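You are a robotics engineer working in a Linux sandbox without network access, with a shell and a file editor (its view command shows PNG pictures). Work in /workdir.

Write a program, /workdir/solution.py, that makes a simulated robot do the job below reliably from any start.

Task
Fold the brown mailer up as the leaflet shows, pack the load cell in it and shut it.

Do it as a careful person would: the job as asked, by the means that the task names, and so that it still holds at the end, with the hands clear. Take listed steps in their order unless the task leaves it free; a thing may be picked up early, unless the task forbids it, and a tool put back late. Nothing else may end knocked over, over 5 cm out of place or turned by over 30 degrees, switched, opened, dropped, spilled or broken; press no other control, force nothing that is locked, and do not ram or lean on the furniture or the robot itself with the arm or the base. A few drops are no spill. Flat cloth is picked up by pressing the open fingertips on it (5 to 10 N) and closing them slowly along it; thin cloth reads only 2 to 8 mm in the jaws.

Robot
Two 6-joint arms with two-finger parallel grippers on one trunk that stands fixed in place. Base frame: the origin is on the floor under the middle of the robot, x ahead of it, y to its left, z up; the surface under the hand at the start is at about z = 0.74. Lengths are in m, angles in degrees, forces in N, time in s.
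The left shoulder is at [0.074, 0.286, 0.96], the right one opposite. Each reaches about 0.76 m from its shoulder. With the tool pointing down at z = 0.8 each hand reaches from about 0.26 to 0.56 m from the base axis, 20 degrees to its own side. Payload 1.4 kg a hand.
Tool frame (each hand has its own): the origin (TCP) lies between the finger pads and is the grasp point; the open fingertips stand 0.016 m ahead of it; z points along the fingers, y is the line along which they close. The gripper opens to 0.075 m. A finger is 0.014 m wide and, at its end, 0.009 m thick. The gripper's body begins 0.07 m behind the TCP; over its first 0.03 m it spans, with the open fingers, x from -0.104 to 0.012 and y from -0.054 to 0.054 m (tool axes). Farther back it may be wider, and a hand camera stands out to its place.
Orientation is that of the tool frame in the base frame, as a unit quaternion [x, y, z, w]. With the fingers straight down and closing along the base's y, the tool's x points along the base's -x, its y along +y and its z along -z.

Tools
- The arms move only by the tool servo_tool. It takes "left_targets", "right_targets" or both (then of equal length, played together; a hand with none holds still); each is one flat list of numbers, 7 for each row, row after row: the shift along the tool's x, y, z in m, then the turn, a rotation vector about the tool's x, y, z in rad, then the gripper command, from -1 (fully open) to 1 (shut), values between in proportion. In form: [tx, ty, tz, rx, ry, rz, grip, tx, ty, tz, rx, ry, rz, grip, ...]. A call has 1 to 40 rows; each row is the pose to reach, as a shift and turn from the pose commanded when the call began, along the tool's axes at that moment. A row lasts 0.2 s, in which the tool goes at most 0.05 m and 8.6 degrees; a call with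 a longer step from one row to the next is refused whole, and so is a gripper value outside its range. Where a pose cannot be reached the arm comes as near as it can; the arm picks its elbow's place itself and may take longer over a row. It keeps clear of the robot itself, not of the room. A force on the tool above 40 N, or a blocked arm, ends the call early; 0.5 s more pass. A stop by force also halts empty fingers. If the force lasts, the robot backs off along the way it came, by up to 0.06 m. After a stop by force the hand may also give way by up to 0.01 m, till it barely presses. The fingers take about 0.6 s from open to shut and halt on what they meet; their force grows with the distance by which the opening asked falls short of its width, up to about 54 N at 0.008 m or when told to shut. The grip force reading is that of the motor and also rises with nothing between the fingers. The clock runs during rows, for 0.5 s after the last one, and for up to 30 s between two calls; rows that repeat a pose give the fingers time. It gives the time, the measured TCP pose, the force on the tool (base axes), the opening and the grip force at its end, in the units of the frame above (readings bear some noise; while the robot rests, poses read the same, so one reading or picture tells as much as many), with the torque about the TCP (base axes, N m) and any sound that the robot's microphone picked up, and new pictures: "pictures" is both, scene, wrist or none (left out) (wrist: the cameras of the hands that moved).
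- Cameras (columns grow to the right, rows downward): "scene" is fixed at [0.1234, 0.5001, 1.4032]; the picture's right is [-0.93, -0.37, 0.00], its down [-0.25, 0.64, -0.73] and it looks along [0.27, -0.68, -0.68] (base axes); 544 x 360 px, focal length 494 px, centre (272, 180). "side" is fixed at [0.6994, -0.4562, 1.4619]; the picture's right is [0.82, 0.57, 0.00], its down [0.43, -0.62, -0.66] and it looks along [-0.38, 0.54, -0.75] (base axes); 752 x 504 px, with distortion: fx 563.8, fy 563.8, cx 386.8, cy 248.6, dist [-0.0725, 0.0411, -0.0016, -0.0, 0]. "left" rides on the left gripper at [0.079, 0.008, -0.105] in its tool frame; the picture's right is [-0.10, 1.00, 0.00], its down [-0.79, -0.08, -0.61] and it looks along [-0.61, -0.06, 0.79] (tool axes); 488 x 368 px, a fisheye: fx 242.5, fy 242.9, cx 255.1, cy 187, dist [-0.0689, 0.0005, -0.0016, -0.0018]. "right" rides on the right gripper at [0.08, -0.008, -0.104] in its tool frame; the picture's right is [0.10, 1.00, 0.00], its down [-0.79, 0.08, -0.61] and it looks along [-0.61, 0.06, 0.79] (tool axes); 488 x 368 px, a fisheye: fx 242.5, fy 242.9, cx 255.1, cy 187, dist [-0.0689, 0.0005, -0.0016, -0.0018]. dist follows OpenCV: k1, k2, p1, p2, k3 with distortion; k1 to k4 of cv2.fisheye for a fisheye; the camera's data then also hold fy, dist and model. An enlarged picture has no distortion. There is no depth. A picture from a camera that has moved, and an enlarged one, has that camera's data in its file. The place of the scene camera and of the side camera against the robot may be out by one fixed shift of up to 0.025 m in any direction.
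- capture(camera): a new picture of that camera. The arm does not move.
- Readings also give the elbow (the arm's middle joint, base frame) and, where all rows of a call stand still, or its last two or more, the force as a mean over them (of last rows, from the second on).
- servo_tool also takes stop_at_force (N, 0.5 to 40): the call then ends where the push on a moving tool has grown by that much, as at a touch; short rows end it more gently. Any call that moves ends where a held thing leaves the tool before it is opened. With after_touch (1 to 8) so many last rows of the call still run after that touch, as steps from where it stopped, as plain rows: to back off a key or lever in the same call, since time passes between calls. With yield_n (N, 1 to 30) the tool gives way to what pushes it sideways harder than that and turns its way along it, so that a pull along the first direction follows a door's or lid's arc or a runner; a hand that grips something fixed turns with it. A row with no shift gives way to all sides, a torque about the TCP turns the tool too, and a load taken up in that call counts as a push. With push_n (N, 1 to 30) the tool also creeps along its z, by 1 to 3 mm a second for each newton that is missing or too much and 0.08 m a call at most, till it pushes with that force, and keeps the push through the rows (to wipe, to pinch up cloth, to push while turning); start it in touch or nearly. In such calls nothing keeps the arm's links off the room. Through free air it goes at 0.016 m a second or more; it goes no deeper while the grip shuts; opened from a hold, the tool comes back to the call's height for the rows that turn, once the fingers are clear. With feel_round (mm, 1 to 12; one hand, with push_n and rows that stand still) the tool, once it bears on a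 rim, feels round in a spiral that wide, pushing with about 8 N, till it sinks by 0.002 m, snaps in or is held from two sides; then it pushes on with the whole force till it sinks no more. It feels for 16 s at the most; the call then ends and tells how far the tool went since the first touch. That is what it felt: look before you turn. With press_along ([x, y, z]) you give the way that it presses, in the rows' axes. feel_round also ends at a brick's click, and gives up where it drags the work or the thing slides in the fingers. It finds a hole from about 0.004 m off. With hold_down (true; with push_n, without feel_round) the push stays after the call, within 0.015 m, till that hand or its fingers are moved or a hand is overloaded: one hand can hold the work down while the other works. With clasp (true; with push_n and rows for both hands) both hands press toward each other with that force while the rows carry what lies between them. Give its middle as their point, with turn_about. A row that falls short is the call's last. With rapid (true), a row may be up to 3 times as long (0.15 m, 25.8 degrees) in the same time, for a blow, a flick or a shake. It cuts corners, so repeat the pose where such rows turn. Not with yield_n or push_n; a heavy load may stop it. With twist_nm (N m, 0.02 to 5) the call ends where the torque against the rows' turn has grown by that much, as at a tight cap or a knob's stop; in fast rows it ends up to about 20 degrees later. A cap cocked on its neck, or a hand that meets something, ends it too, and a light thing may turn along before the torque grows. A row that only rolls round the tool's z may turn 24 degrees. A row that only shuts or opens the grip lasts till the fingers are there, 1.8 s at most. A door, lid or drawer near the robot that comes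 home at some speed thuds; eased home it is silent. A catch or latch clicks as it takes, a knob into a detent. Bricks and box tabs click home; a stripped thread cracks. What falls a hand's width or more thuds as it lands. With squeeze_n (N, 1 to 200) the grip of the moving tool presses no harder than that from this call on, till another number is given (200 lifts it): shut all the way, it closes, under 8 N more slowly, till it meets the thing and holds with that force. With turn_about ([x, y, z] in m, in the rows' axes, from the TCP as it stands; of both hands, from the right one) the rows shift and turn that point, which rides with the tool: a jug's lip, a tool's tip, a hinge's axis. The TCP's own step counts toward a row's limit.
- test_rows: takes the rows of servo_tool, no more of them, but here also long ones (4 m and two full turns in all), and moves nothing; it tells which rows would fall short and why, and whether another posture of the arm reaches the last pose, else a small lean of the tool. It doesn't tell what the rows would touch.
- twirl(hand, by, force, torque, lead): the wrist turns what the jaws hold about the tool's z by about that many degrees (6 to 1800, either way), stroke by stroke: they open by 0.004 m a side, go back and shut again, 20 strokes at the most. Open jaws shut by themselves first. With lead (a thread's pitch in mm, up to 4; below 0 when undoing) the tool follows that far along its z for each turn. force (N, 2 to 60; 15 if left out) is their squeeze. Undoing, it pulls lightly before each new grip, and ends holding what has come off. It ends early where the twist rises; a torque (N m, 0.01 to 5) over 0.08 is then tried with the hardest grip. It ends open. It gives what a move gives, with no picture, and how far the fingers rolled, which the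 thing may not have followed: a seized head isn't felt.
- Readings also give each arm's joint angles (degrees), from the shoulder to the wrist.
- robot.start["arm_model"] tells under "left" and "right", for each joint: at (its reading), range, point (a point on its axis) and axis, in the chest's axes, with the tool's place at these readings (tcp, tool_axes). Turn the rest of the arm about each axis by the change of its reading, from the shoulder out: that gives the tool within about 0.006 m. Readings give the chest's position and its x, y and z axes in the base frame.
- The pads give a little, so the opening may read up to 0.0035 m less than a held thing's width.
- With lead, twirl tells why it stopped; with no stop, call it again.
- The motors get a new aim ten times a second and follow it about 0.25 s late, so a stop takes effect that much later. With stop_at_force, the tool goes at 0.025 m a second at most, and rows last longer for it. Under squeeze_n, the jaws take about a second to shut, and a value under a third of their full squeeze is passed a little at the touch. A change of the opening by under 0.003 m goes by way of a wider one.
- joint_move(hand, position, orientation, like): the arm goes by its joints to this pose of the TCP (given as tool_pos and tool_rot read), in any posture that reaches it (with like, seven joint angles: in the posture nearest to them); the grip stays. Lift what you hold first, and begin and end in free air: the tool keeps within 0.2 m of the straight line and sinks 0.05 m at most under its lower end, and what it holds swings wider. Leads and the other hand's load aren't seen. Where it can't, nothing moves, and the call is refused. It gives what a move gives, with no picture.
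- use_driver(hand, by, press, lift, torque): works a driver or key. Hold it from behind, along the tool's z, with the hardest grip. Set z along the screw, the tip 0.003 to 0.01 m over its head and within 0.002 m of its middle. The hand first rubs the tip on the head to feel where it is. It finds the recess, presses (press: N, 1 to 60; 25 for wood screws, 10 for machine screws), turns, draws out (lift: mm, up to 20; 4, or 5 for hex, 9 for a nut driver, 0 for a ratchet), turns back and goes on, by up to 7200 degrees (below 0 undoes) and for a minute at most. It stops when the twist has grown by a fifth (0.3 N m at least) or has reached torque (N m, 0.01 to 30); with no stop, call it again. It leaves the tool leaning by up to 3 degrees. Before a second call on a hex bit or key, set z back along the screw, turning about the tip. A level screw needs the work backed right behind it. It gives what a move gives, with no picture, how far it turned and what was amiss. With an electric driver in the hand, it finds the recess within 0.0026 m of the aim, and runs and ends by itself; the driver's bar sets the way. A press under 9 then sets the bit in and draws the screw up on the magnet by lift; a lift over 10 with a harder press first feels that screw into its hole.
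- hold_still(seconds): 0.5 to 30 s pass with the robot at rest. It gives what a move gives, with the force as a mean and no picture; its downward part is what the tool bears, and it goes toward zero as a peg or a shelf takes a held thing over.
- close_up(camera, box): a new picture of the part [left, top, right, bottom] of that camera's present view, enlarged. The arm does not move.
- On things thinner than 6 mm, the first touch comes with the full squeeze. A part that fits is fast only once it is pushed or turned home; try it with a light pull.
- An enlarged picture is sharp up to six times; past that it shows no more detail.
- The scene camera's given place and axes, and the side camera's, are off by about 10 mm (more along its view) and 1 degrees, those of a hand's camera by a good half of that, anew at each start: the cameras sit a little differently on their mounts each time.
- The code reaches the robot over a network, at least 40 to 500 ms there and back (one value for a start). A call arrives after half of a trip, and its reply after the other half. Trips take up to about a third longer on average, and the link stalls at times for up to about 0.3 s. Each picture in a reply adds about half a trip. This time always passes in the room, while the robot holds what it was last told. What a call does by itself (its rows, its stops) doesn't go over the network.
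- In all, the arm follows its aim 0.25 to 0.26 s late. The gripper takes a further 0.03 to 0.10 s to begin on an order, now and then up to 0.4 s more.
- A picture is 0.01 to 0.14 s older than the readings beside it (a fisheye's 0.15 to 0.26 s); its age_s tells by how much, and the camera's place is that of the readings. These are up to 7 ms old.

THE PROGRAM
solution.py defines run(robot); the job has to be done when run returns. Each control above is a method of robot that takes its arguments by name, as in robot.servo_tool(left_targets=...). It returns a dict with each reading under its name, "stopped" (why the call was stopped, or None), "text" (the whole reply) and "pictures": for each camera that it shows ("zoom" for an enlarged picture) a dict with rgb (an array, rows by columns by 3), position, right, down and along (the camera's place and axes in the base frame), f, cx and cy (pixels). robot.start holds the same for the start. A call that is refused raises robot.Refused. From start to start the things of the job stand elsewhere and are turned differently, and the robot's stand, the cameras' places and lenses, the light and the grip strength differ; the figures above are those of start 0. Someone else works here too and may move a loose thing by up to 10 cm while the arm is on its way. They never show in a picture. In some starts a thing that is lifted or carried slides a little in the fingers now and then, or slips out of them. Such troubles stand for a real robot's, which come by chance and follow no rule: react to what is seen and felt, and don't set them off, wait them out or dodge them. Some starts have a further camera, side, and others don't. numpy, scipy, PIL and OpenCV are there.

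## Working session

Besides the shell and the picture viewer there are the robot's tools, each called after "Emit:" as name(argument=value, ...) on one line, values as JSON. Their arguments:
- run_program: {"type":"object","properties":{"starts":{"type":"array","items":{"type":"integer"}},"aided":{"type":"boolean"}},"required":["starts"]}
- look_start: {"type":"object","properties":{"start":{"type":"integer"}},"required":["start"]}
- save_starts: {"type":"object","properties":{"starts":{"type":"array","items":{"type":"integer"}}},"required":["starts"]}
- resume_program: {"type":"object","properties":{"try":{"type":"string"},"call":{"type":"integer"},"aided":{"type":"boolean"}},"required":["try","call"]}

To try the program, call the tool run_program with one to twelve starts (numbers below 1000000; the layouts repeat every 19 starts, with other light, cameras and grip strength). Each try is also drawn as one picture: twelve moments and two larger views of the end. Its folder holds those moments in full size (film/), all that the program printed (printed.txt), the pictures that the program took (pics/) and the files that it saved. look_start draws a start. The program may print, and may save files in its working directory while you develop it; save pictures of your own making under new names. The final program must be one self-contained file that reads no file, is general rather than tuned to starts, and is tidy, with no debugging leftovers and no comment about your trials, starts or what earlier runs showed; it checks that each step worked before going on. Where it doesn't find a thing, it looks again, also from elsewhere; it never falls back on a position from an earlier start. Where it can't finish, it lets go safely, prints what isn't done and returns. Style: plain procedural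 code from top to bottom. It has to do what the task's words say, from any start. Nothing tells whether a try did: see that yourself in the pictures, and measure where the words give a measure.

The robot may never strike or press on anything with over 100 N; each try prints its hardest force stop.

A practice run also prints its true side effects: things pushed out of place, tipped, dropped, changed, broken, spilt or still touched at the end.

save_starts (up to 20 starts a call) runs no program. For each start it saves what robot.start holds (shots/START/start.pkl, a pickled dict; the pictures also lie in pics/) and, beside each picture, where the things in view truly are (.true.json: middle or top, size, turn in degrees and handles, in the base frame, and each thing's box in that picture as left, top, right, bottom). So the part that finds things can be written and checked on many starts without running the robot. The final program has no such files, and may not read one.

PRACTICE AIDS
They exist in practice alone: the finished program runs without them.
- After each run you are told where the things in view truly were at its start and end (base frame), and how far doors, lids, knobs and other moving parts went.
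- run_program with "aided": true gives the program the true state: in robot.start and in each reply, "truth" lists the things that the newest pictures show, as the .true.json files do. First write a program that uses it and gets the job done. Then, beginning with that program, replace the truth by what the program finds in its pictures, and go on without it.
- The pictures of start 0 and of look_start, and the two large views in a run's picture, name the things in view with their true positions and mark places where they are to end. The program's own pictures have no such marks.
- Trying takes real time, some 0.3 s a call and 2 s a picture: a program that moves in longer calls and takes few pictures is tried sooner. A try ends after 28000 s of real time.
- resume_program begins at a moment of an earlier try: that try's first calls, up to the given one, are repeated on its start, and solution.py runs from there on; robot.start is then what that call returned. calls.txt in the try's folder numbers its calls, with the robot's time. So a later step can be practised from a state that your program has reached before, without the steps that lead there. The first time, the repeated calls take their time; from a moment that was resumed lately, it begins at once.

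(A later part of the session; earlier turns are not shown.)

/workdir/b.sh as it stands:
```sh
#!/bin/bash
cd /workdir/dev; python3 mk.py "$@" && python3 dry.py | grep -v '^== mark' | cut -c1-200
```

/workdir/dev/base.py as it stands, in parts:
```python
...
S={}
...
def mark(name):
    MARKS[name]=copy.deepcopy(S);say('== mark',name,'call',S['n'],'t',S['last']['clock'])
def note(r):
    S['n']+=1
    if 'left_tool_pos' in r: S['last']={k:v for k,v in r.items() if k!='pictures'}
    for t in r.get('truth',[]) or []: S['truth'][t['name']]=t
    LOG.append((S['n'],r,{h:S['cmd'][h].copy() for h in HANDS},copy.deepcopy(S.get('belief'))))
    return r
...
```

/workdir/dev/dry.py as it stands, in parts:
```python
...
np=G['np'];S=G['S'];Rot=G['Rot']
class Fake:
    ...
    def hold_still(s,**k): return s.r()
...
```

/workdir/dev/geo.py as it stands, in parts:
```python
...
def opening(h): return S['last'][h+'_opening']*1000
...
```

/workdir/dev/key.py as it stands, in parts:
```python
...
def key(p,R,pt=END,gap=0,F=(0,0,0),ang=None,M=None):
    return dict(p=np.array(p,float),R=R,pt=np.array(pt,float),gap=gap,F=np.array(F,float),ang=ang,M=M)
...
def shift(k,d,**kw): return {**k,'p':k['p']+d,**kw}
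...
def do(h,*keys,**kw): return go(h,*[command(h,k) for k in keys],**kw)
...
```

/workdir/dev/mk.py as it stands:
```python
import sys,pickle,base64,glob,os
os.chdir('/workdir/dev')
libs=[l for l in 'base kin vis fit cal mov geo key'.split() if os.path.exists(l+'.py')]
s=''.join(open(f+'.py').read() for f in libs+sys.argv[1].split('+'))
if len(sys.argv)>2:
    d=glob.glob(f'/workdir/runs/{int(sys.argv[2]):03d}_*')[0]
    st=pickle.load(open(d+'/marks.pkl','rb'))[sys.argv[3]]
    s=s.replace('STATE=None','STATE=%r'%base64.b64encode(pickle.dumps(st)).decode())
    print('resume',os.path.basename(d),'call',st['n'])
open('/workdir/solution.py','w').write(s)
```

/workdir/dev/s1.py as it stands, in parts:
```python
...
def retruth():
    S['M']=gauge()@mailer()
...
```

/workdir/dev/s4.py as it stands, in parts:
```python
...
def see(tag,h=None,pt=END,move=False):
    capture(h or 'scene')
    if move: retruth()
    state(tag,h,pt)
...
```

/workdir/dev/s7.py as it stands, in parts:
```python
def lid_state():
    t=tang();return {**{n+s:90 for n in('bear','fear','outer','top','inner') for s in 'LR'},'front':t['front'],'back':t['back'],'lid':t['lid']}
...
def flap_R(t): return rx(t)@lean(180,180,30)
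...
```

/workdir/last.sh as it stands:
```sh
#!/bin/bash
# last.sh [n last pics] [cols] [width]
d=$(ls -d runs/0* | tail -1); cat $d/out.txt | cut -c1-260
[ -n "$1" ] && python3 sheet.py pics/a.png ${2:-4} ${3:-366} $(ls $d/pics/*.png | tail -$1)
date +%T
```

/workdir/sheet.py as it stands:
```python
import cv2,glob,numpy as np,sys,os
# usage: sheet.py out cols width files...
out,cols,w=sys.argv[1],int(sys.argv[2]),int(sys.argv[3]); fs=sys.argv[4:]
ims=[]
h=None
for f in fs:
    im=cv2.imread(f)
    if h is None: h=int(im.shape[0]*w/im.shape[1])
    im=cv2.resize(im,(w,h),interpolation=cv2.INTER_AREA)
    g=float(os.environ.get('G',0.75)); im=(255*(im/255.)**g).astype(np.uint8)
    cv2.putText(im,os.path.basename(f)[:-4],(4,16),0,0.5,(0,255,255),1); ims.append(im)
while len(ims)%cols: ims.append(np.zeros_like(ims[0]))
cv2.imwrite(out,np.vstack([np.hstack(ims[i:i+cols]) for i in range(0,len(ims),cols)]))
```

View /workdir/pics/a.png

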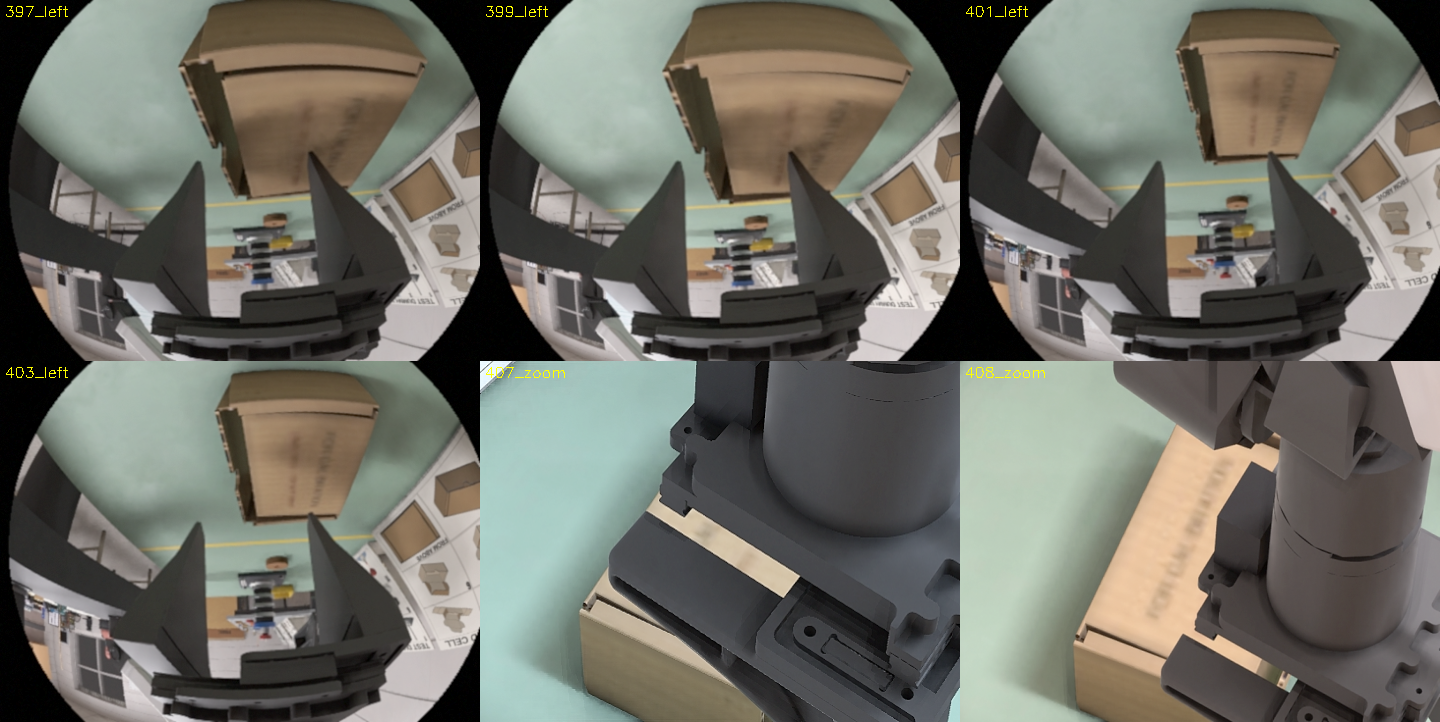

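```bash
cd /workdir/dev; cat > e20.py <<'E'
def main():
    S['only']='front back lid flap wingL wingR'.split();retruth();h='left'
    A={**lid_state(),'back':90,'lid':92,'flap':88}
    def P(gap,f,fy=0,t=12):
        R=flap_R(t);return key((-28,2,48.5),R,(7*np.tanh(-8*R[2,0]),np.sign(R[1,1])*gap/2,17.5),gap,(0,fy,-f))
    do(h,shift(P(72,0),(0,0,25)),hold=1);do(h,P(72,0),P(72,8),step=.008,hold=1);see('on',h)
    for g in (56,50,46,42):
        do(h,P(g,8,2),hold=1,squeeze_n=14);see('%d %.1f'%(g,opening(h)),h)
    note(ROBOT.hold_still(seconds=5));see('held',h)
    do(h,P(66,6),squeeze_n=200,hold=1);see('open',h)
    k=P(66,0);do(h,k,shift(k,(0,0,15)),shift(k,(-30,0,50)),step=.008,hold=1);see('off',h)
    for i in range(3): note(ROBOT.hold_still(seconds=20));see('later',h)
    mark('off')
E
cd ..; ./b.sh s1+s3+s4+s5+s6+s7+e20 62 off
```

```text
resume 062_start10 call 347
```

Emit:
resume_program(try="062_start10", call=347, aided=true)

```text
start 10: the program ran to its end; ended at 606 s after 23 calls; force stops 0; side effects: none; picture: runs/063_start10/film.png
truly, at the start (base frame, m): brown mailer middle [0.4, 0.043, 0.741], turned -73.0 degrees; load cell middle [0.547, -0.141, 0.758], turned 27.0 degrees; brown mailer inside top [0.404, 0.044, 0.743], turned -73.0 degrees; brown mailer left front ear middle [0.31, 0.108, 0.741], turned to -0.0 degrees (shut 90.0, open 0.0); red cable nut middle [0.435, -0.377, 0.897], turned -90.0 degrees; brown mailer left outer wall middle [0.371, 0.137, 0.741], turned to -0.0 degrees (shut 90.0, open 0.0); cable bushing middle [0.435, -0.377, 0.881], turned -90.0 degrees; brown mailer left wall top middle [0.363, 0.163, 0.741], turned to -0.0 degrees (shut 90.0, open 0.0); brown mailer front wall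 middle [0.335, 0.023, 0.741], turned to 0.0 degrees (shut 90.0, open 0.0); blue head plate middle [0.435, -0.377, 0.869], turned -90.0 degrees; brown mailer left inner wall middle [0.355, 0.189, 0.741], turned to -0.0 degrees (shut 90.0, open 0.0); rubber middle [0.435, -0.377, 0.855], turned -90.0 degrees; neck disc middle [0.435, -0.377, 0.842], turned -90.0 degrees; brown mailer left back ear middle [0.438, 0.148, 0.741], turned to 0.0 degrees (shut 90.0, open 0.0); rubber middle [0.435, -0.377, 0.83], turned -90.0 degrees; brown mailer back wall middle [0.466, 0.064, 0.741], turned to -0.0 degrees (shut 90.0, open 0.0)
truly, at the end (base frame, m): brown mailer middle [0.463, 0.097, 0.741], turned -86.0 degrees; brown mailer left wall top middle [0.458, 0.167, 0.791], turned to 81.5 degrees (shut 90.0, open 0.0); brown mailer left lid wing middle [0.461, 0.158, 0.771], turned to 91.3 degrees (shut 90.0, open 0.0); brown mailer left inner wall middle [0.459, 0.163, 0.768], turned to 97.5 degrees (shut 90.0, open 0.0); brown mailer left outer wall middle [0.458, 0.17, 0.766], turned to 89.5 degrees (shut 90.0, open 0.0); brown mailer lid middle [0.465, 0.097, 0.788], turned to 92.9 degrees (shut 90.0, open 0.0); brown mailer front wall middle [0.419, 0.094, 0.766], turned to 89.9 degrees (shut 90.0, open 0.0); brown mailer tuck flap middle [0.423, 0.094, 0.765], turned to 86.4 degrees (shut 90.0, open 0.0); brown mailer back wall middle [0.507, 0.1, 0.766], turned to 90.3 degrees (shut 90.0, open 0.0); brown mailer right wall top middle [0.468, 0.027, 0.791], turned to 79.5 degrees (shut 90.0, open 0.0); brown mailer right outer wall middle [0.468, 0.023, 0.766], turned to 89.5 degrees (shut 90.0, open 0.0); brown mailer right inner wall middle [0.468, 0.03, 0.768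], turned to 99.5 degrees (shut 90.0, open 0.0); cracked rubber middle [0.465, -0.237, 0.748], turned -90.0 degrees; leaflet middle [0.747, 0.084, 0.873], turned -95.0 degrees; cable bushing middle [0.435, -0.377, 0.881], turned -90.0 degrees; red cable nut middle [0.435, -0.377, 0.897], turned -90.0 degrees
truly, parts that move: brown mailer left front ear turns from 90 (shut) to 0 (open) degrees: -0 at the start, -0 to 89.4 on the way, 89.3 at the end; brown mailer left outer wall turns from 90 (shut) to 0 (open) degrees: -0 at the start, -0 to 89.5 on the way, 89.5 at the end; brown mailer left wall top turns from 90 (shut) to 0 (open) degrees: -0 at the start, -0 to 81.5 on the way, 81.5 at the end; brown mailer front wall turns from 90 (shut) to 0 (open) degrees: 0 at the start, 0 to 90.2 on the way, 89.9 at the end; brown mailer left inner wall turns from 90 (shut) to 0 (open) degrees: -0 at the start, -0 to 97.6 on the way, 97.5 at the end; brown mailer left back ear turns from 90 (shut) to 0 (open) degrees: 0 at the start, 0 to 0 on the way, 0 at the end; brown mailer back wall turns from 90 (shut) to 0 (open) degrees: -0 at the start, -0 to 90.5 on the way, 90.3 at the end; brown mailer tuck flap turns from 90 (shut) to 0 (open) degrees: 98.6 at the start, 81.8 to 98.6 on the way, 86.4 at the end
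```

```bash
cd /workdir; ./last.sh 6 3 480
```

```text
on t 528.1 l [-25.6 -37.4  41.6] F [ 0.4 -1.4 -7.6] | front=78.6 back=88.2 lid=95.0 wingL=91.3 wingR=103.3 flap=83.6 | [0.456, 0.096, 0.741] -85.0 0
56 60.3 t 529.3 l [-25.9 -29.4  43.3] F [ 0.4  0.6 -7.5] | front=78.7 back=86.7 lid=96.5 wingL=91.3 wingR=103.3 flap=81.9 | [0.456, 0.096, 0.741] -85.0 0
50 51.3 t 530.5 l [-26.1 -27.   44.3] F [ 0.7  1.  -8.1] | front=86.0 back=88.9 lid=94.3 wingL=91.3 wingR=103.3 flap=84.7 | [0.456, 0.096, 0.741] -85.0 0
46 47.0 t 531.7 l [-25.9 -26.2  44.8] F [ 0.8  1.3 -8.5] | front=90.1 back=90.5 lid=92.7 wingL=91.3 wingR=103.3 flap=86.7 | [0.456, 0.096, 0.741] -85.0 0
42 45.9 t 532.9 l [-26.  -26.5  44.8] F [ 0.8  1.6 -8.8] | front=90.2 back=90.5 lid=92.7 wingL=91.3 wingR=103.3 flap=86.7 | [0.456, 0.096, 0.741] -85.0 0
held t 538.7 l [-26.  -26.4  44.8] F [ 0.8  1.6 -8.7] | front=90.2 back=90.5 lid=92.7 wingL=91.3 wingR=103.3 flap=86.6 | [0.456, 0.096, 0.741] -85.0 0
open t 539.9 l [-24.3 -30.   42.7] F [-0.1 -1.6 -4.6] | front=90.0 back=90.3 lid=92.9 wingL=91.3 wingR=103.3 flap=86.4 | [0.463, 0.097, 0.741] -86.0 0
off t 543.5 l [-52.  -31.9  91.8] F [-0.5 -0.6  1.8] | front=89.9 back=90.3 lid=92.9 wingL=91.3 wingR=103.3 flap=86.4 | [0.463, 0.097, 0.741] -86.0 0
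later t 564.2 l [-52.2 -31.2  92.4] F [-0.4 -0.5  1.5] | front=89.9 back=90.3 lid=92.9 wingL=91.3 wingR=103.3 flap=86.4 | [0.463, 0.097, 0.741] -86.0 0
later t 585.0 l [-52.2 -30.9  92.9] F [-0.3 -0.5  1.3] | front=89.9 back=90.3 lid=92.9 wingL=91.3 wingR=103.3 flap=86.4 | [0.463, 0.097, 0.741] -86.0 0
later t 605.8 l [-52.4 -30.7  93.1] F [-0.3 -0.6  1.3] | front=89.9 back=90.3 lid=92.9 wingL=91.3 wingR=103.3 flap=86.4 | [0.463, 0.097, 0.741] -86.0 0
== mark off call 370 t 605.8
== mark end call 370 t 605.8
11:42:42
```

View /workdir/pics/a.png

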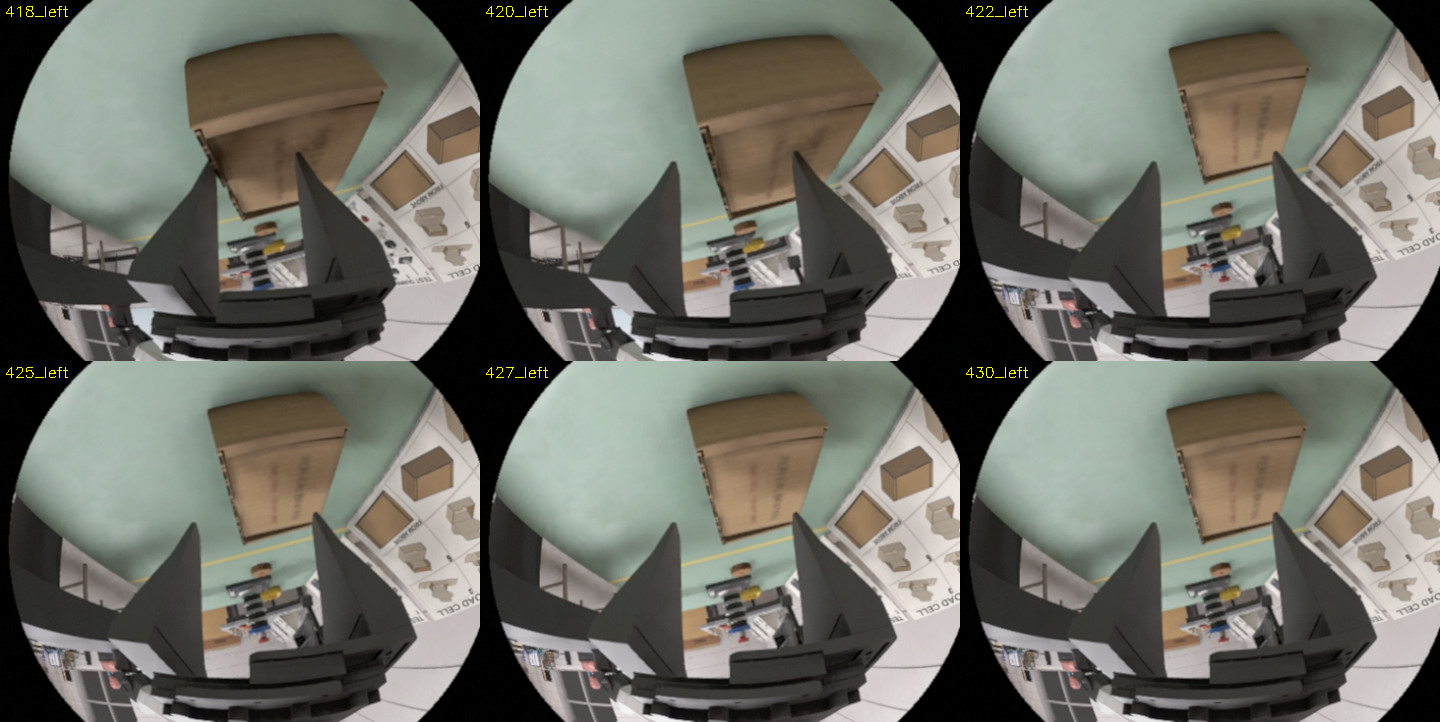

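```bash
cd /workdir; ls shots | tr '\n' ' '; python3 - <<'E'
import json,glob
for s in range(19):
    T={}
    for f in glob.glob(f'shots/{s}/**/*.true.json',recursive=True):
        d=json.load(open(f));d=d if isinstance(d,list) else d.get('things',d)
        for t in d: T[t['name']]=t
    g=lambda n:(T[n].get('centre') or T[n].get('top'))[:2] if n in T else None
    print(s,g('brown mailer'),T['brown mailer']['yaw'],'cell',g('load cell'),'rub',g('cracked rubber'),'neck',g('red cable nut'),'leaf',g('leaflet'),T.get('leaflet',{}).get('yaw'),T.get('leaflet',{}).get('size'))
print([ (n,t.get('centre'),t.get('size')) for n,t in T.items() if 'mailer' not in n])
E
cd dev; cat e7.py e8.py e9.py e10.py a7.py a8.py | cut -c1-260; grep -n "def main" -B22 -A14 ../runs/032_start10/solution.py | cut -c1-240 | tail -45
```

```text
0 1 10 11 12 13 14 15 16 17 18 2 3 4 5 6 7 8 9 0 [0.294, -0.034] -102.0 cell [0.368, -0.214] rub [0.415, -0.337] neck [0.385, -0.477] leaf None None None
1 [0.427, 0.062] 29.0 cell [0.379, -0.207] rub [0.515, -0.287] neck None leaf None None None
2 [0.384, -0.075] -61.0 cell [0.345, -0.251] rub [0.465, -0.337] neck [0.435, -0.477] leaf None None None
3 [0.433, 0.135] -142.0 cell [0.408, -0.113] rub None neck None leaf None None None
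4 [0.444, 0.128] 168.0 cell [0.586, 0.002] rub None neck None leaf None None None
5 [0.508, 0.215] -124.0 cell [0.585, -0.058] rub None neck [0.535, -0.277] leaf None None None
6 [0.283, 0.232] -118.0 cell [0.393, -0.057] rub None neck [0.385, -0.327] leaf None None None
7 [0.331, 0.088] -96.0 cell [0.33, -0.127] rub [0.415, -0.187] neck None leaf None None None
8 [0.351, 0.118] -61.0 cell [0.596, 0.008] rub None neck [0.485, -0.377] leaf None None None
9 [0.247, 0.026] -53.0 cell [0.415, -0.17] rub None neck None leaf None None None
10 [0.4, 0.043] -73.0 cell [0.547, -0.141] rub None neck [0.435, -0.377] leaf None None None
11 [0.316, 0.095] 161.0 cell [0.406, -0.132] rub None neck None leaf None None None
12 [0.39, 0.06] -1.0 cell [0.379, -0.176] rub [0.515, -0.287] neck None leaf None None None
13 [0.402, 0.144] 158.0 cell [0.577, -0.107] rub None neck [0.485, -0.327] leaf None None None
14 [0.245, 0.207] -67.0 cell [0.437, -0.001] rub None neck [0.385, -0.277] leaf None None None
15 [0.331, 0.099] -65.0 cell [0.564, 0.011] rub None neck [0.435, -0.327] leaf None None None
16 [0.356, 0.103] -56.0 cell [0.463, -0.094] rub None neck [0.435, -0.377] leaf None None None
17 [0.491, 0.187] 132.0 cell [0.59, -0.086] rub None neck [0.485, -0.277] leaf None None None
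18 [0.419, 0.126] -120.0 cell [0.665, -0.032] rub None neck [0.535, -0.327] leaf None None None
[('load cell', [0.665, -0.032, 0.758], [0.052, 0.06, 0.036]), ('red cable nut', [0.535, -0.327, 0.897], [0.03, 0.03, 0.017]), ('blue head plate', [0.535, -0.327, 0.869], [0.057, 0.057, 0.012])]
def arc(th,R,off=1.4):
    t=np.radians(th);return -44-R*np.cos(t)-off*np.sin(t),1.4+R*np.sin(t)-off*np.cos(t)
def main():
    hold('right',66,34,ori(-45,-48,0),18);mark('hold');h='left';x=-22
    trials=[(1,ori(180,0,3),(0,7.5,17.5),4,3),(1,ori(180,0,-3),(0,7.5,17.5),4,3),(1,ori(180,0,12),(0,7.5,17.5),4,3),(1,ori(180,15,3),(7,7.5,17.5),4,3),
            (0,ori(180,0,8),(0,-18.75,17.5),4,3),(1,ori(180,0,3),(0,7.5,17.5),7,3)]
    for g,W,pt,N,D in trials:
        say('trial',g,np.round(np.degrees(W[:2,2])),N,D)
        go(h,(cmd(h,(x,-102,25),W,pt),g),cmd(h,(x,-102,10),W,pt))
        go(h,cmd(h,(x,-102,0),W,pt,(0,0,-D)),step=.005,hold=1);rep(h,'',pt)
        go(h,cmd(h,(x,-92.4,0),W,pt,(0,N+2,-D)),step=.005,hold=2);rep(h,'',pt)
        zoom(h,[195,125,315,205])
        for z in (2,4,7,10):
            go(h,cmd(h,(x,-92.4,z),W,pt,(0,N+2,-D+z*.3)),step=.003,hold=1);rep(h,z,pt)
            capture(h) if z==10 else None
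        say(angles())
        zoom(h,[195,125,315,205])
        go(h,cmd(h,(x,-102,25),W,pt),step=.012)
def main():
    h='left';x=-28;w=72
    def look(tag,r):
        G=seen(h,r['pictures'][h],tang());o=opening(h)/2
        rep(h,tag,(0,o+3.7,17.5));say('   open %.1f grip %.1f'%(2*o,r[h+'_grip_force']),'seen out',apply(G,mm(0,-o,17.5))*1000,'in',apply(G,mm(0,o+3.7,17.5))*1000)
    for sq,press,roll,turn in ((10,22,5,6),(16,26,5,6),(24,30,5,6),(16,26,7,6)):
        say('trial',sq,press,roll,turn)
        W=ori(180,0,roll);pt=(0,w/2+3.7,17.5);y=-98+w+3.7
        go(h,(cmd(h,(x,y,60),W,pt),grip_for(w)),cmd(h,(x,y,16),W,pt));relook(h)
        mid=(0,w/2-16,17.5);P=np.array([x,y,2.8])+W@(np.array(mid)-pt)
        go(h,cmd(h,P,W,mid),cmd(h,P,W,mid,(0,0,-press)),step=.008,hold=1)
        look('squeeze',go(h,(S['cmd'][h],1),hold=6,squeeze_n=sq,pictures='wrist'))
        pt=(0,opening(h)/2+7.5,17.5);P=where(h,pt);P[2]=2.8
        look('lift',go(h,*[cmd(h,P,ori(180,0,a),pt,(0,0,-press)) for a in (0,-6,-12,-18,-24,-28)],step=.02,turn=turn+1,hold=1,pictures='wrist'))
        go(h,(S['cmd'][h],-1),hold=2,squeeze_n=200)
        look('up',go(h,cmd(h,P+[0,0,50],ori(180,0,0),pt),hold=2,pictures='wrist'))
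        if tang()['front']>5: break
    mark('a')
def main():
    h='left'
    for ws in ((50,47,44,41,39),(46,46,42,39,39),(44,44,44,40,40)):
        stroke(h,22,40,ws=ws)
        if tang()['front']>3: break
    mark('s1')
def main():
    h='left';x=22
    stroke2(h,x,17);mark('s2')
    def off(th):
        go(h,(wall_pose(h,x,th-10,22,(0,0,-2)),1),(wall_pose(h,x,th-25,22),1),(wall_pose(h,x,th-25,23),grip_for(40)),step=.02,hold=2,pictures='wrist');rep(h,'   off')
    now=tang()['front'];relook(h)
    go(h,(wall_pose(h,x,now,70,lean=now+10),grip_for(24)),wall_pose(h,x,now,22,lean=now+10))
    for th,wait in ((90,0),(90,0),(90,8),(100,0),(110,0),(115,0),(120,0),(125,0)):
        now=tang()['front'];relook(h)
        go(h,wall_pose(h,x,now,22,lean=max(now,55)));go(h,(S['cmd'][h],1),squeeze_n=40)
        go(h,*[wall_pose(h,x,a,22,(0,0,-6*min(1,i))) for i,a in enumerate(np.linspace(max(now,55),th,6))],hold=2+5*wait,pictures='wrist');rep(h,(th,wait))
        off(th)
        if th==115: mark('front')
    note(ROBOT.hold_still(seconds=20));capture(h);rep(h)
exec(open('/workdir/dev/lib.py').read())
import glob
def jac(h,q):
    T=fk(h,q);J=[]
    for k in range(6):
        B=fk(h,q+np.eye(6)[k]*1e-3);J.append([*(B[:3,3]-T[:3,3]),*Rot.from_matrix(B[:3,:3]@T[:3,:3].T).as_rotvec()])
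    return np.array(J).T/np.radians(1e-3)
for h in HANDS:
  A=[];B=[]
  for d in sorted(glob.glob('../runs/0*/log.pkl'))[-5:]:
    for e in pickle.load(open(d,'rb')):
        r=e[1]
        if h+'_tool_pos' not in r: continue
        q=ik(h,reading(h,r))[0];qc=ik(h,e[2][h])[0]
        if np.abs(q-qc).max()>6: continue
        W=np.r_[r.get(h+'_mean force',r[h+'_wrist_force']),r[h+'_ft_torque']]
        A.append(np.radians(q-qc));B.append(jac(h,q).T@W)
  A=np.array(A);B=np.array(B)
  for k in range(6):
    c=np.polyfit(A[:,k],B[:,k],1);print(h,k,len(A),np.round(c,2).tolist(),'sd dq %.2f max %.2f tau sd %.2f res %.2f'%(np.degrees(A[:,k].std()),np.degrees(np.abs(A[:,k]).max()),B[:,k].std(),(B[:,k]-np.polyval(c,A[:,k])).std()))
exec(open('/workdir/dev/lib.py').read())
for z in (0.74,0.79,0.90):
  for cam in (0,180,90):
    row=[]
    for r in (.2,.25,.3,.35,.4,.45,.5,.55,.6,.65,.7):
        ok=[]
        for t in range(-60,91,2):
            R=ori(cam,t,0);T=pose(np.array([.06+r,.3,z])-R@[0,0,.0175],R)
            q,m=ik('left',T)
            if m>2: ok.append(t)
        row.append('%.2f:%s'%(r,'%d..%d'%(ok[0],ok[-1]) if ok else '-'))
    print(z,cam,' '.join(row))
514-    ks=[P(a,0,2) for a in np.linspace(a0,th,4)];A=planar(S['M']);D=np.array(goal)-A;D[2]=(D[2]+180)%360-180
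515-    ks+=[{**P(th,0,1),'M':flat(*(A+u*D))} for u in np.linspace(0,1,12)]
516-    do(h,*ks,step=.02,turn=6,hold=1);S['M']=flat(*goal)
517-    k=shift(P(th,74),(0,-12,0));do(h,shift(P(th,36),(0,-6,0)),k,step=.004,squeeze_n=200)
518-    do(h,back_off(k,60))
519-def park(h): go(h,pose([0.29,SIGN[h]*0.26,0.95],R0))
520-def back_op():
521-    R=lean(180,90,50);H=lean(180,-90,40);a=tang()['front']
522-    p,_=on('front',20,-84,{'front':a},1.4);U=lean(180,-90,15)
523-    do2([key((0,262,60),R),key((0,262,10),R)],[key(p+[0,0,40],U),key(p+[0,0,6],U)])
524-    p=np.array([20,-78,4.])
525-    do('right',key(p,U,corner(U,[0,0,-1]),F=(0,0,-1.5)),step=.01,hold=1);peek('tilt','right',move=False)
526-    do('left',key((0,192,14),R));peek('under','left',move=False)
527-    do('right',key(p+[0,0,40],U),step=.01);do('right',key(p+[0,0,60],U),key((0,-22,70),H));peek('let go')
528-    k=press(0,-22,H,20)
529-    do('right',shift(k,(0,0,25),F=np.zeros(3)));do('right',shift(k,0,F=np.zeros(3)),k,step=.008,hold=1);peek('hold','right',move=False);mark('backhold')
530-    ks=back_keys()
531-    for part in (ks[:3],ks[3:7],ks[7:]):
532-        do('left',*part,step=.015,hold=1);peek(part[-1]['ang'],'left',move=False)
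533-    note(ROBOT.hold_still(seconds=10))
534-    do('left',*[shift(k,0,F=np.zeros(3)) for k in ks[:5:-1]],back_off(ks[6],50))
535-    do('right',shift(k,0,F=np.zeros(3)),back_off(k,90));peek('back done');mark('back')
536:def main():
537-    retruth();H=lean(180,-90,40);k=press(0,-22,H,20)
538-    up,down,over=back_keys()
539-    for part in (up[:2],up[2:4],up[4:6],up[6:],down[:3],down[3:5],down[5:],over[:3],over[3:]):
540-        do('left',*part,step=.015,hold=1,pictures='wrist');state(part[-1]['p'],'left',part[-1]['pt'])
541-    note(ROBOT.hold_still(seconds=10))
542-    do('left',*[shift(k,0,F=np.zeros(3)) for k in over[::-1]],back_off(over[0],110))
543-    do('right',shift(k,0,F=np.zeros(3)),back_off(k,90),pictures='both');retruth();state('back done');mark('back')
```

```bash
cd /workdir; for r in 23 25 28 31 32 33; do echo "--- $r"; cut -c1-190 runs/0${r}_start10/out.txt | head -24; done; tail -22 runs/033_start10/solution.py | cut -c1-220;  tail -12 runs/028_start10/solution.py | cut -c1-220; tail -14 runs/055_start10/solution.py | head -8| cut -c1-260
```

```text
--- 23
squeeze l t 79.2 at [ 22.3 -41.6   2. ] F [ -1.1   0.7 -21.8] |  | [0.367, 0.096, 0.741] -64.0 0
   open 50.6 grip 0.9 seen out [ 22.9 -92.    1.3] in [ 22.8 -37.7   3.4]
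lift l t 81.9 at [ 25.  -46.7   6.3] F [ -0.7  -0.4 -17.8] | fw=42 | [0.367, 0.096, 0.741] -64.0 0
   open 40.2 grip 6.8 seen out [ 23.8 -80.2  31.7] in [ 23.9 -45.6   4.7]
up l t 85.5 at [ 21.7 -45.2  70.9] F [0.1 0.  0.8] | fw=17 | [0.366, 0.096, 0.741] -64.0 0
   open 52.3 grip 0.0 seen out [ 23.  -97.8  71.2] in [ 22.9 -41.8  70.9]
== mark s1 call 34 t 85.5
== mark end call 34 t 85.5
--- 25
rolled l t 93.1 at [ 24.8 -20.2   4.6] F [ -1.1   0.1 -15.9] | fw=73 | [0.365, 0.099, 0.741] -65.0 0
48.83553555359271 49.9
up l t 96.9 at [ 21.6 -59.6  71.4] F [-0.   0.   0.7] | fw=36 | [0.371, 0.103, 0.741] -64.0 0
== mark s2 call 41 t 96.9
(90, 0) l t 107.7 at [ 20.9 -47.   21.7] F [-0.2 -0.  -5.2] | fw=89 | [0.372, 0.102, 0.741] -65.0 0
   off l t 110.2 at [ 21.7 -53.3  22.9] F [ 0.   0.1 -0.2] | fw=44 | [0.377, 0.105, 0.742] -65.0 0
(90, 0) l t 117.5 at [ 20.7 -45.8  22.5] F [-0.2 -0.1 -5.6] | fw=89 | [0.376, 0.105, 0.741] -65.0 0
   off l t 119.8 at [ 21.5 -53.   22.1] F [ 0.1 -0.1  0.2] | fw=47 | [0.379, 0.107, 0.742] -65.0 0
(90, 8) l t 135.9 at [ 21.9 -44.5  23.9] F [-0.2 -0.3 -6.1] | fw=88 | [0.379, 0.107, 0.741] -65.0 0
   off l t 138.4 at [ 21.9 -52.8  22.7] F [ 0.   0.  -0.1] | fw=51 | [0.38, 0.108, 0.742] -65.0 0
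(100, 0) l t 146.7 at [ 20.9 -42.1  22.8] F [-0.1 -0.2 -5.7] | fw=99 | [0.379, 0.108, 0.742] -65.0 0
   off l t 148.9 at [ 20.4 -49.3  21.7] F [ 0.2 -0.3  1. ] | fw=54 | [0.382, 0.108, 0.742] -65.0 0
(110, 0) l t 157.7 at [ 22.  -37.   23.3] F [-0.2 -0.4 -6.2] | fw=108 | [0.381, 0.108, 0.741] -65.0 0
   off l t 160.0 at [ 19.9 -46.9  21.1] F [0.3 0.  1.3] | fw=58 | [0.384, 0.111, 0.742] -65.0 0
(115, 0) l t 168.7 at [ 22.8 -35.   23.2] F [-0.3 -0.5 -6.4] | fw=114 | [0.384, 0.111, 0.741] -65.0 0
   off l t 171.1 at [ 20.6 -44.5  22.3] F [0.3 0.2 0.7] | fw=63 | [0.387, 0.114, 0.742] -64.0 0
== mark front call 74 t 171.1
(120, 0) l t 179.9 at [ 21.8 -33.6  21.6] F [ 0.  -0.3 -6.3] | fw=119 | [0.386, 0.113, 0.741] -65.0 0
   off l t 182.4 at [ 19.9 -42.9  21.7] F [0.3 0.2 1.1] | fw=67 | [0.39, 0.116, 0.742] -64.0 0
(125, 0) l t 191.1 at [ 22.  -32.7  19.8] F [-0.1 -0.2 -5.8] | fw=124 | [0.388, 0.114, 0.741] -64.0 0
   off l t 193.4 at [ 20.7 -41.6  21.7] F [0.1 0.4 1. ] | fw=71 | [0.393, 0.118, 0.742] -63.0 0
 l t 214.0 at [ 20.6 -41.7  22. ] F [0.1 0.4 0.9] | fw=71 | [0.393, 0.118, 0.742] -63.0 0
== mark end call 86 t 214.0
--- 28
carried t 108.5 | front=46 | [0.397, 0.096, 0.742] 1.0 0
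== mark carried call 48 t 108.5
tilt t 115.7 r [ 21.9 -73.5  22.9] F [-0.1  0.8 -2.5] | front=35 | [0.397, 0.096, 0.742] 1.0 0
under t 117.1 l [ -0.5 193.7  12.8] F [ 0.2 -0.4 -0. ] | front=34 | [0.397, 0.096, 0.741] 1.0 0
let go t 119.1 | front=35 | [0.397, 0.096, 0.742] 1.0 0
hold t 124.9 r [ -1.7 -22.5  -0.7] F [ -0.5   0.7 -18.1] | front=35 | [0.397, 0.096, 0.741] 1.0 0
== mark backhold call 59 t 124.9
{'front': 45, 'back': 38, 'lid': 26} t 128.2 l [ -0.3 136.4 117.2] F [ 0.2 -0.2  0.4] | front=35 | [0.397, 0.096, 0.741] 1.0 0
{'front': 45, 'back': 90, 'lid': 10} t 131.3 l [ 2.6 52.  37.7] F [-0.1 -1.5 -1.2] | front=35 | [0.397, 0.096, 0.741] 1.0 0
{'front': 45, 'back': 135, 'lid': -20} t 133.1 l [-1.2 14.8 28.7] F [ 0.  -0.6 -0.7] | front=35 | [0.397, 0.096, 0.741] 1.0 0
{'front': 45, 'back': 155, 'lid': -40} t 134.5 l [-1.3  9.3 18.3] F [ 0.1 -1.2 -1.3] | front=35 | [0.397, 0.096, 0.741] 1.0 0
back done t 144.8 | front=35 | [0.397, 0.096, 0.742] 1.0 0
== mark back call 71 t 144.8
== mark end call 71 t 144.8
--- 31
{'back': 52} t 129.4 l [ -0.8 144.6  98.9] F [ 0.8 -3.8 -0.9] | front=36 back=34 lid=15 flap=2 | [0.396, 0.089, 0.741] -1.0 0
{'back': 90} t 132.4 l [ 1.5 46.1 49.3] F [ 0.4 -1.9 -4.1] | front=36 back=10 lid=124 | [0.396, 0.089, 0.741] -1.0 0
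{'front': 45, 'back': 128, 'lid': -13} t 134.1 l [ 0.6 30.1 42.1] F [ 1.2 -9.6 -8.6] | front=36 back=23 lid=137 wingL=-3 wingR=-3 flap=-7 | [0.396, 0.089, 0.741] -1.0 0
back done t 149.2 | front=36 back=11 lid=84 | [0.396, 0.088, 0.741] -1.0 0
== mark back call 67 t 149.2
== mark end call 67 t 149.2
--- 32
[  0.  178.1  62.5] t 128.6 l [ -1.4 181.7  55.4] F [ 0.2 -0.5  1.3] | front=36 back=13 lid=10 flap=3 | [0.396, 0.089, 0.741] -1.0 0
[  0.  127.2 118.8] t 130.7 l [ -0.8 133.  113.4] F [ 0.5 -2.1  0.2] | front=36 back=40 lid=12 flap=3 | [0.396, 0.089, 0.741] -1.0 0
[  0.   56.3 140.5] t 132.8 l [ -0.7  58.6 140.8] F [ 0.6 -1.6 -0.7] | front=36 back=74 lid=10 flap=2 | [0.396, 0.089, 0.741] -1.0 0
[  0.   -7.3 127. ] t 134.7 l [ -0.6  -7.2 130.9] F [ 0.3 -0.8 -1.1] | front=36 back=102 lid=9 | [0.396, 0.089, 0.741] -1.0 0
[  0.   91.2 129.7] t 137.1 l [ -0.2  90.6 131. ] F [ 0.1 -0.  -0.2] | front=36 back=65 lid=3 | [0.396, 0.089, 0.741] -1.0 0
[ 0.  84.9 80.2] t 139.0 l [ 2.  85.3 85.4] F [ 0.  -1.3 -1.4] | front=36 back=58 | [0.396, 0.089, 0.741] -1.0 0
[ 0.  68.7 34. ] t 140.9 l [ 1.5 69.6 36.3] F [ 0.2 -1.2 -0.9] | front=36 back=51 | [0.396, 0.089, 0.741] -1.0 0
[ 0.  38.1 43. ] t 142.6 l [-2.4 34.  46.9] F [ 0.5 -2.5 -1.3] | front=36 back=92 | [0.396, 0.089, 0.741] -1.0 0
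[ 0.  19.2 35.4] t 144.1 l [-3.3 11.9 39.9] F [ 0.4 -1.2 -2.9] | front=36 back=122 | [0.396, 0.089, 0.741] -1.0 0
back done t 159.6 | front=36 back=70 | [0.396, 0.089, 0.741] -1.0 0
== mark back call 73 t 159.6
== mark end call 73 t 159.6
--- 33
carried t 173.1 r [ 25.8 -86.7  79.9] F [-0.1 -0.   1. ] | front=48 back=65 | [0.407, 0.089, 0.741] -57.0 0
== mark II call 80 t 173.1
held t 184.6 r [ 37.5 -51.4  33.9] F [-0.5  0.2 -3.6] | front=88 back=63 | [0.41, 0.096, 0.742] -55.0 0
moved t 187.6 r [ 37.7 -48.9  34.9] F [ 0.5 -1.6 -2.3] | front=86 back=64 | [0.446, 0.096, 0.742] -88.0 1
== mark heldR call 87 t 187.6
front ear t 196.2 l [-45.4 -34.1  17. ] F [-0.2 -1.6  1.4] | fearL=148 front=85 back=64 | [0.445, 0.096, 0.742] -88.0 1
  rest t 198.2 l [-125.6  -29.5   53.6] F [-1.1 -0.5  2.1] | fearL=80 front=85 back=64 | [0.445, 0.096, 0.742] -88.0 1
back ear t 205.1 l [-44.   44.9  26.4] F [ 0.6  0.6 -1.1] | fearL=80 front=86 back=64 | [0.444, 0.096, 0.742] -88.0 1
  rest t 207.1 l [-131.    31.8   59.1] F [-0.4 -0.2  1.2] | fearL=80 front=86 back=64 | [0.444, 0.096, 0.742] -88.0 1
dropped t 214.9 r [ 86.7 -89.6 120.7] F [ 1.1 -0.8  1.2] | fearL=80 front=50 back=64 | [0.45, 0.103, 0.741] -86.0 0
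held t 227.1 l [-34.5 -43.6  32.7] F [-0.1 -0.7 -2.8] | fearL=80 front=88 back=64 | [0.453, 0.104, 0.741] -85.0 0
front ear t 236.1 r [ 53.7 -29.1  15.7] F [-2.7 -1.2 -0.7] | fearL=80 front=88 back=64 fearR=152 | [0.456, 0.108, 0.742] -84.0 0
  rest t 238.1 r [125.6 -26.8  54.5] F [ 0.7 -0.4  1.1] | fearL=80 front=88 back=64 fearR=83 | [0.456, 0.108, 0.742] -84.0 0
back ear t 244.7 r [49.1 47.  28. ] F [-2.1  1.  -2.1] | fearL=80 front=88 back=65 fearR=83 bearR=153 | [0.457, 0.111, 0.742] -83.0 0
  rest t 246.7 r [130.2  34.9  60.2] F [ 0.8 -0.6  1.2] | fearL=80 front=88 back=65 fearR=71 bearR=83 | [0.456, 0.111, 0.741] -84.0 0
== mark ears call 117 t 246.7
== mark end call 118 t 246.7
    do(h,shift(back_off(k,45),(0,0,40)),back_off(k,45),k)
    do(h,{**k,'gap':0},squeeze_n=45)
    do(h,*[wall_hold(h,u) for u in np.linspace(b,90,3)],hold=1);see('held',h,move=True)
def drop_wall(h):
    do(h,wall_hold(h,80),wall_hold(h,62,f=1));k=wall_hold(h,62,40,0)
    do(h,k,squeeze_n=200);do(h,back_off(k,45),shift(back_off(k,70),(0,0,50)));see('dropped',h,move=True)
def fold_ear(h,wall):
    ks=ear_keys(h,wall,tang());s=SIDE[h]
    do(h,shift(ks[0],(s*60,0,60)),shift(ks[0],(s*30,0,5)),ks[0])
    do(h,*ks[1:],step=.012,hold=6);see(wall+' ear',h,ks[-1]['pt'])
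    do(h,*[free(k) for k in ks[-1:3:-2]],shift(free(ks[4]),(s*40,0,40)));see('  rest',h)
def move_held(h,k,goal):
    A=planar(S['M']);D=np.array(goal)-A;D[2]=(D[2]+180)%360-180
    do(h,*[{**k,'M':flat(*(A+u*D))} for u in np.linspace(0,1,10)],step=.02,turn=6,hold=1);S['M']=flat(*goal)
def main():
    retruth();park('left')
    carry('right',(.39,.07,-62),x=22,side=1);see('carried','right',move=True);mark('II')
    do('right',key((60,-60,120),lean(-90,-60,30)))
    take_wall('right');move_held('right',wall_hold('right'),(.43,.09,-90));see('moved','right',move=True);mark('heldR')
    fold_ear('left','front');fold_ear('left','back');park('left');drop_wall('right');park('right')
    take_wall('left')
    fold_ear('right','front');fold_ear('right','back');mark('ears');snap('scene',.2)
    do('right',shift(k,(0,0,25),F=np.zeros(3)));do('right',shift(k,0,F=np.zeros(3)),k,step=.008,hold=1);peek('hold','right',move=False);mark('backhold')
    ks=back_keys()
    for part in (ks[:3],ks[3:7],ks[7:10],ks[10:]):
        do('left',*part,step=.015,hold=1);peek(part[-1]['ang'],'left',move=False)
    note(ROBOT.hold_still(seconds=5))
    do('left',*[shift(k,0,F=np.zeros(3)) for k in ks[:5:-1]],back_off(ks[6],50))
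    do('right',shift(k,0,F=np.zeros(3)),back_off(k,90));peek('back done');mark('back')
def main():
    S.pop('bias',None);S['bias']=np.zeros(3);retruth()
    carry('left',(.40,.06,0));peek('carried');mark('carried')
    do('left',key((0,60,130),lean(180,90,20)))
    back_op()
    S['only']='front back lid flap wingL wingR'.split();retruth();h='right'
    c=np.array(S['truth']['load cell']['centre']);c=apply(np.linalg.inv(S['M'])@gauge(),c)*1000;c[2]=23
    R=lean(-70,-70,35)
    do(h,cell_key(c+[0,0,110],R,75),cell_key(c+[0,0,50],R,75),hold=1);do(h,cell_key(c,R,75),step=.01,hold=1);see('at cell',h)
    do(h,cell_key(c,R,0),squeeze_n=30,hold=2);say(opening(h));do(h,cell_key(c+[0,0,80],R,0),step=.015,hold=2);see('lifted',h)
    R=lean(-90,-90,35);p=np.array([0,2,26.]);do(h,cell_key(c+[0,0,100],R,0),cell_key(p+[0,-8,90],R,0),hold=2);see('over',h)
    do(h,cell_key(p,R,0),step=.01,hold=2);see('down',h);do(h,cell_key(p,R,66),squeeze_n=200);do(h,cell_key(p+[0,-15,70],R,66),step=.015,hold=1);see('out',h,move=True)
    say(S['truth']['load cell']);do(h,key((190,0,170),lean(0,0,50)));mark('packed')
```

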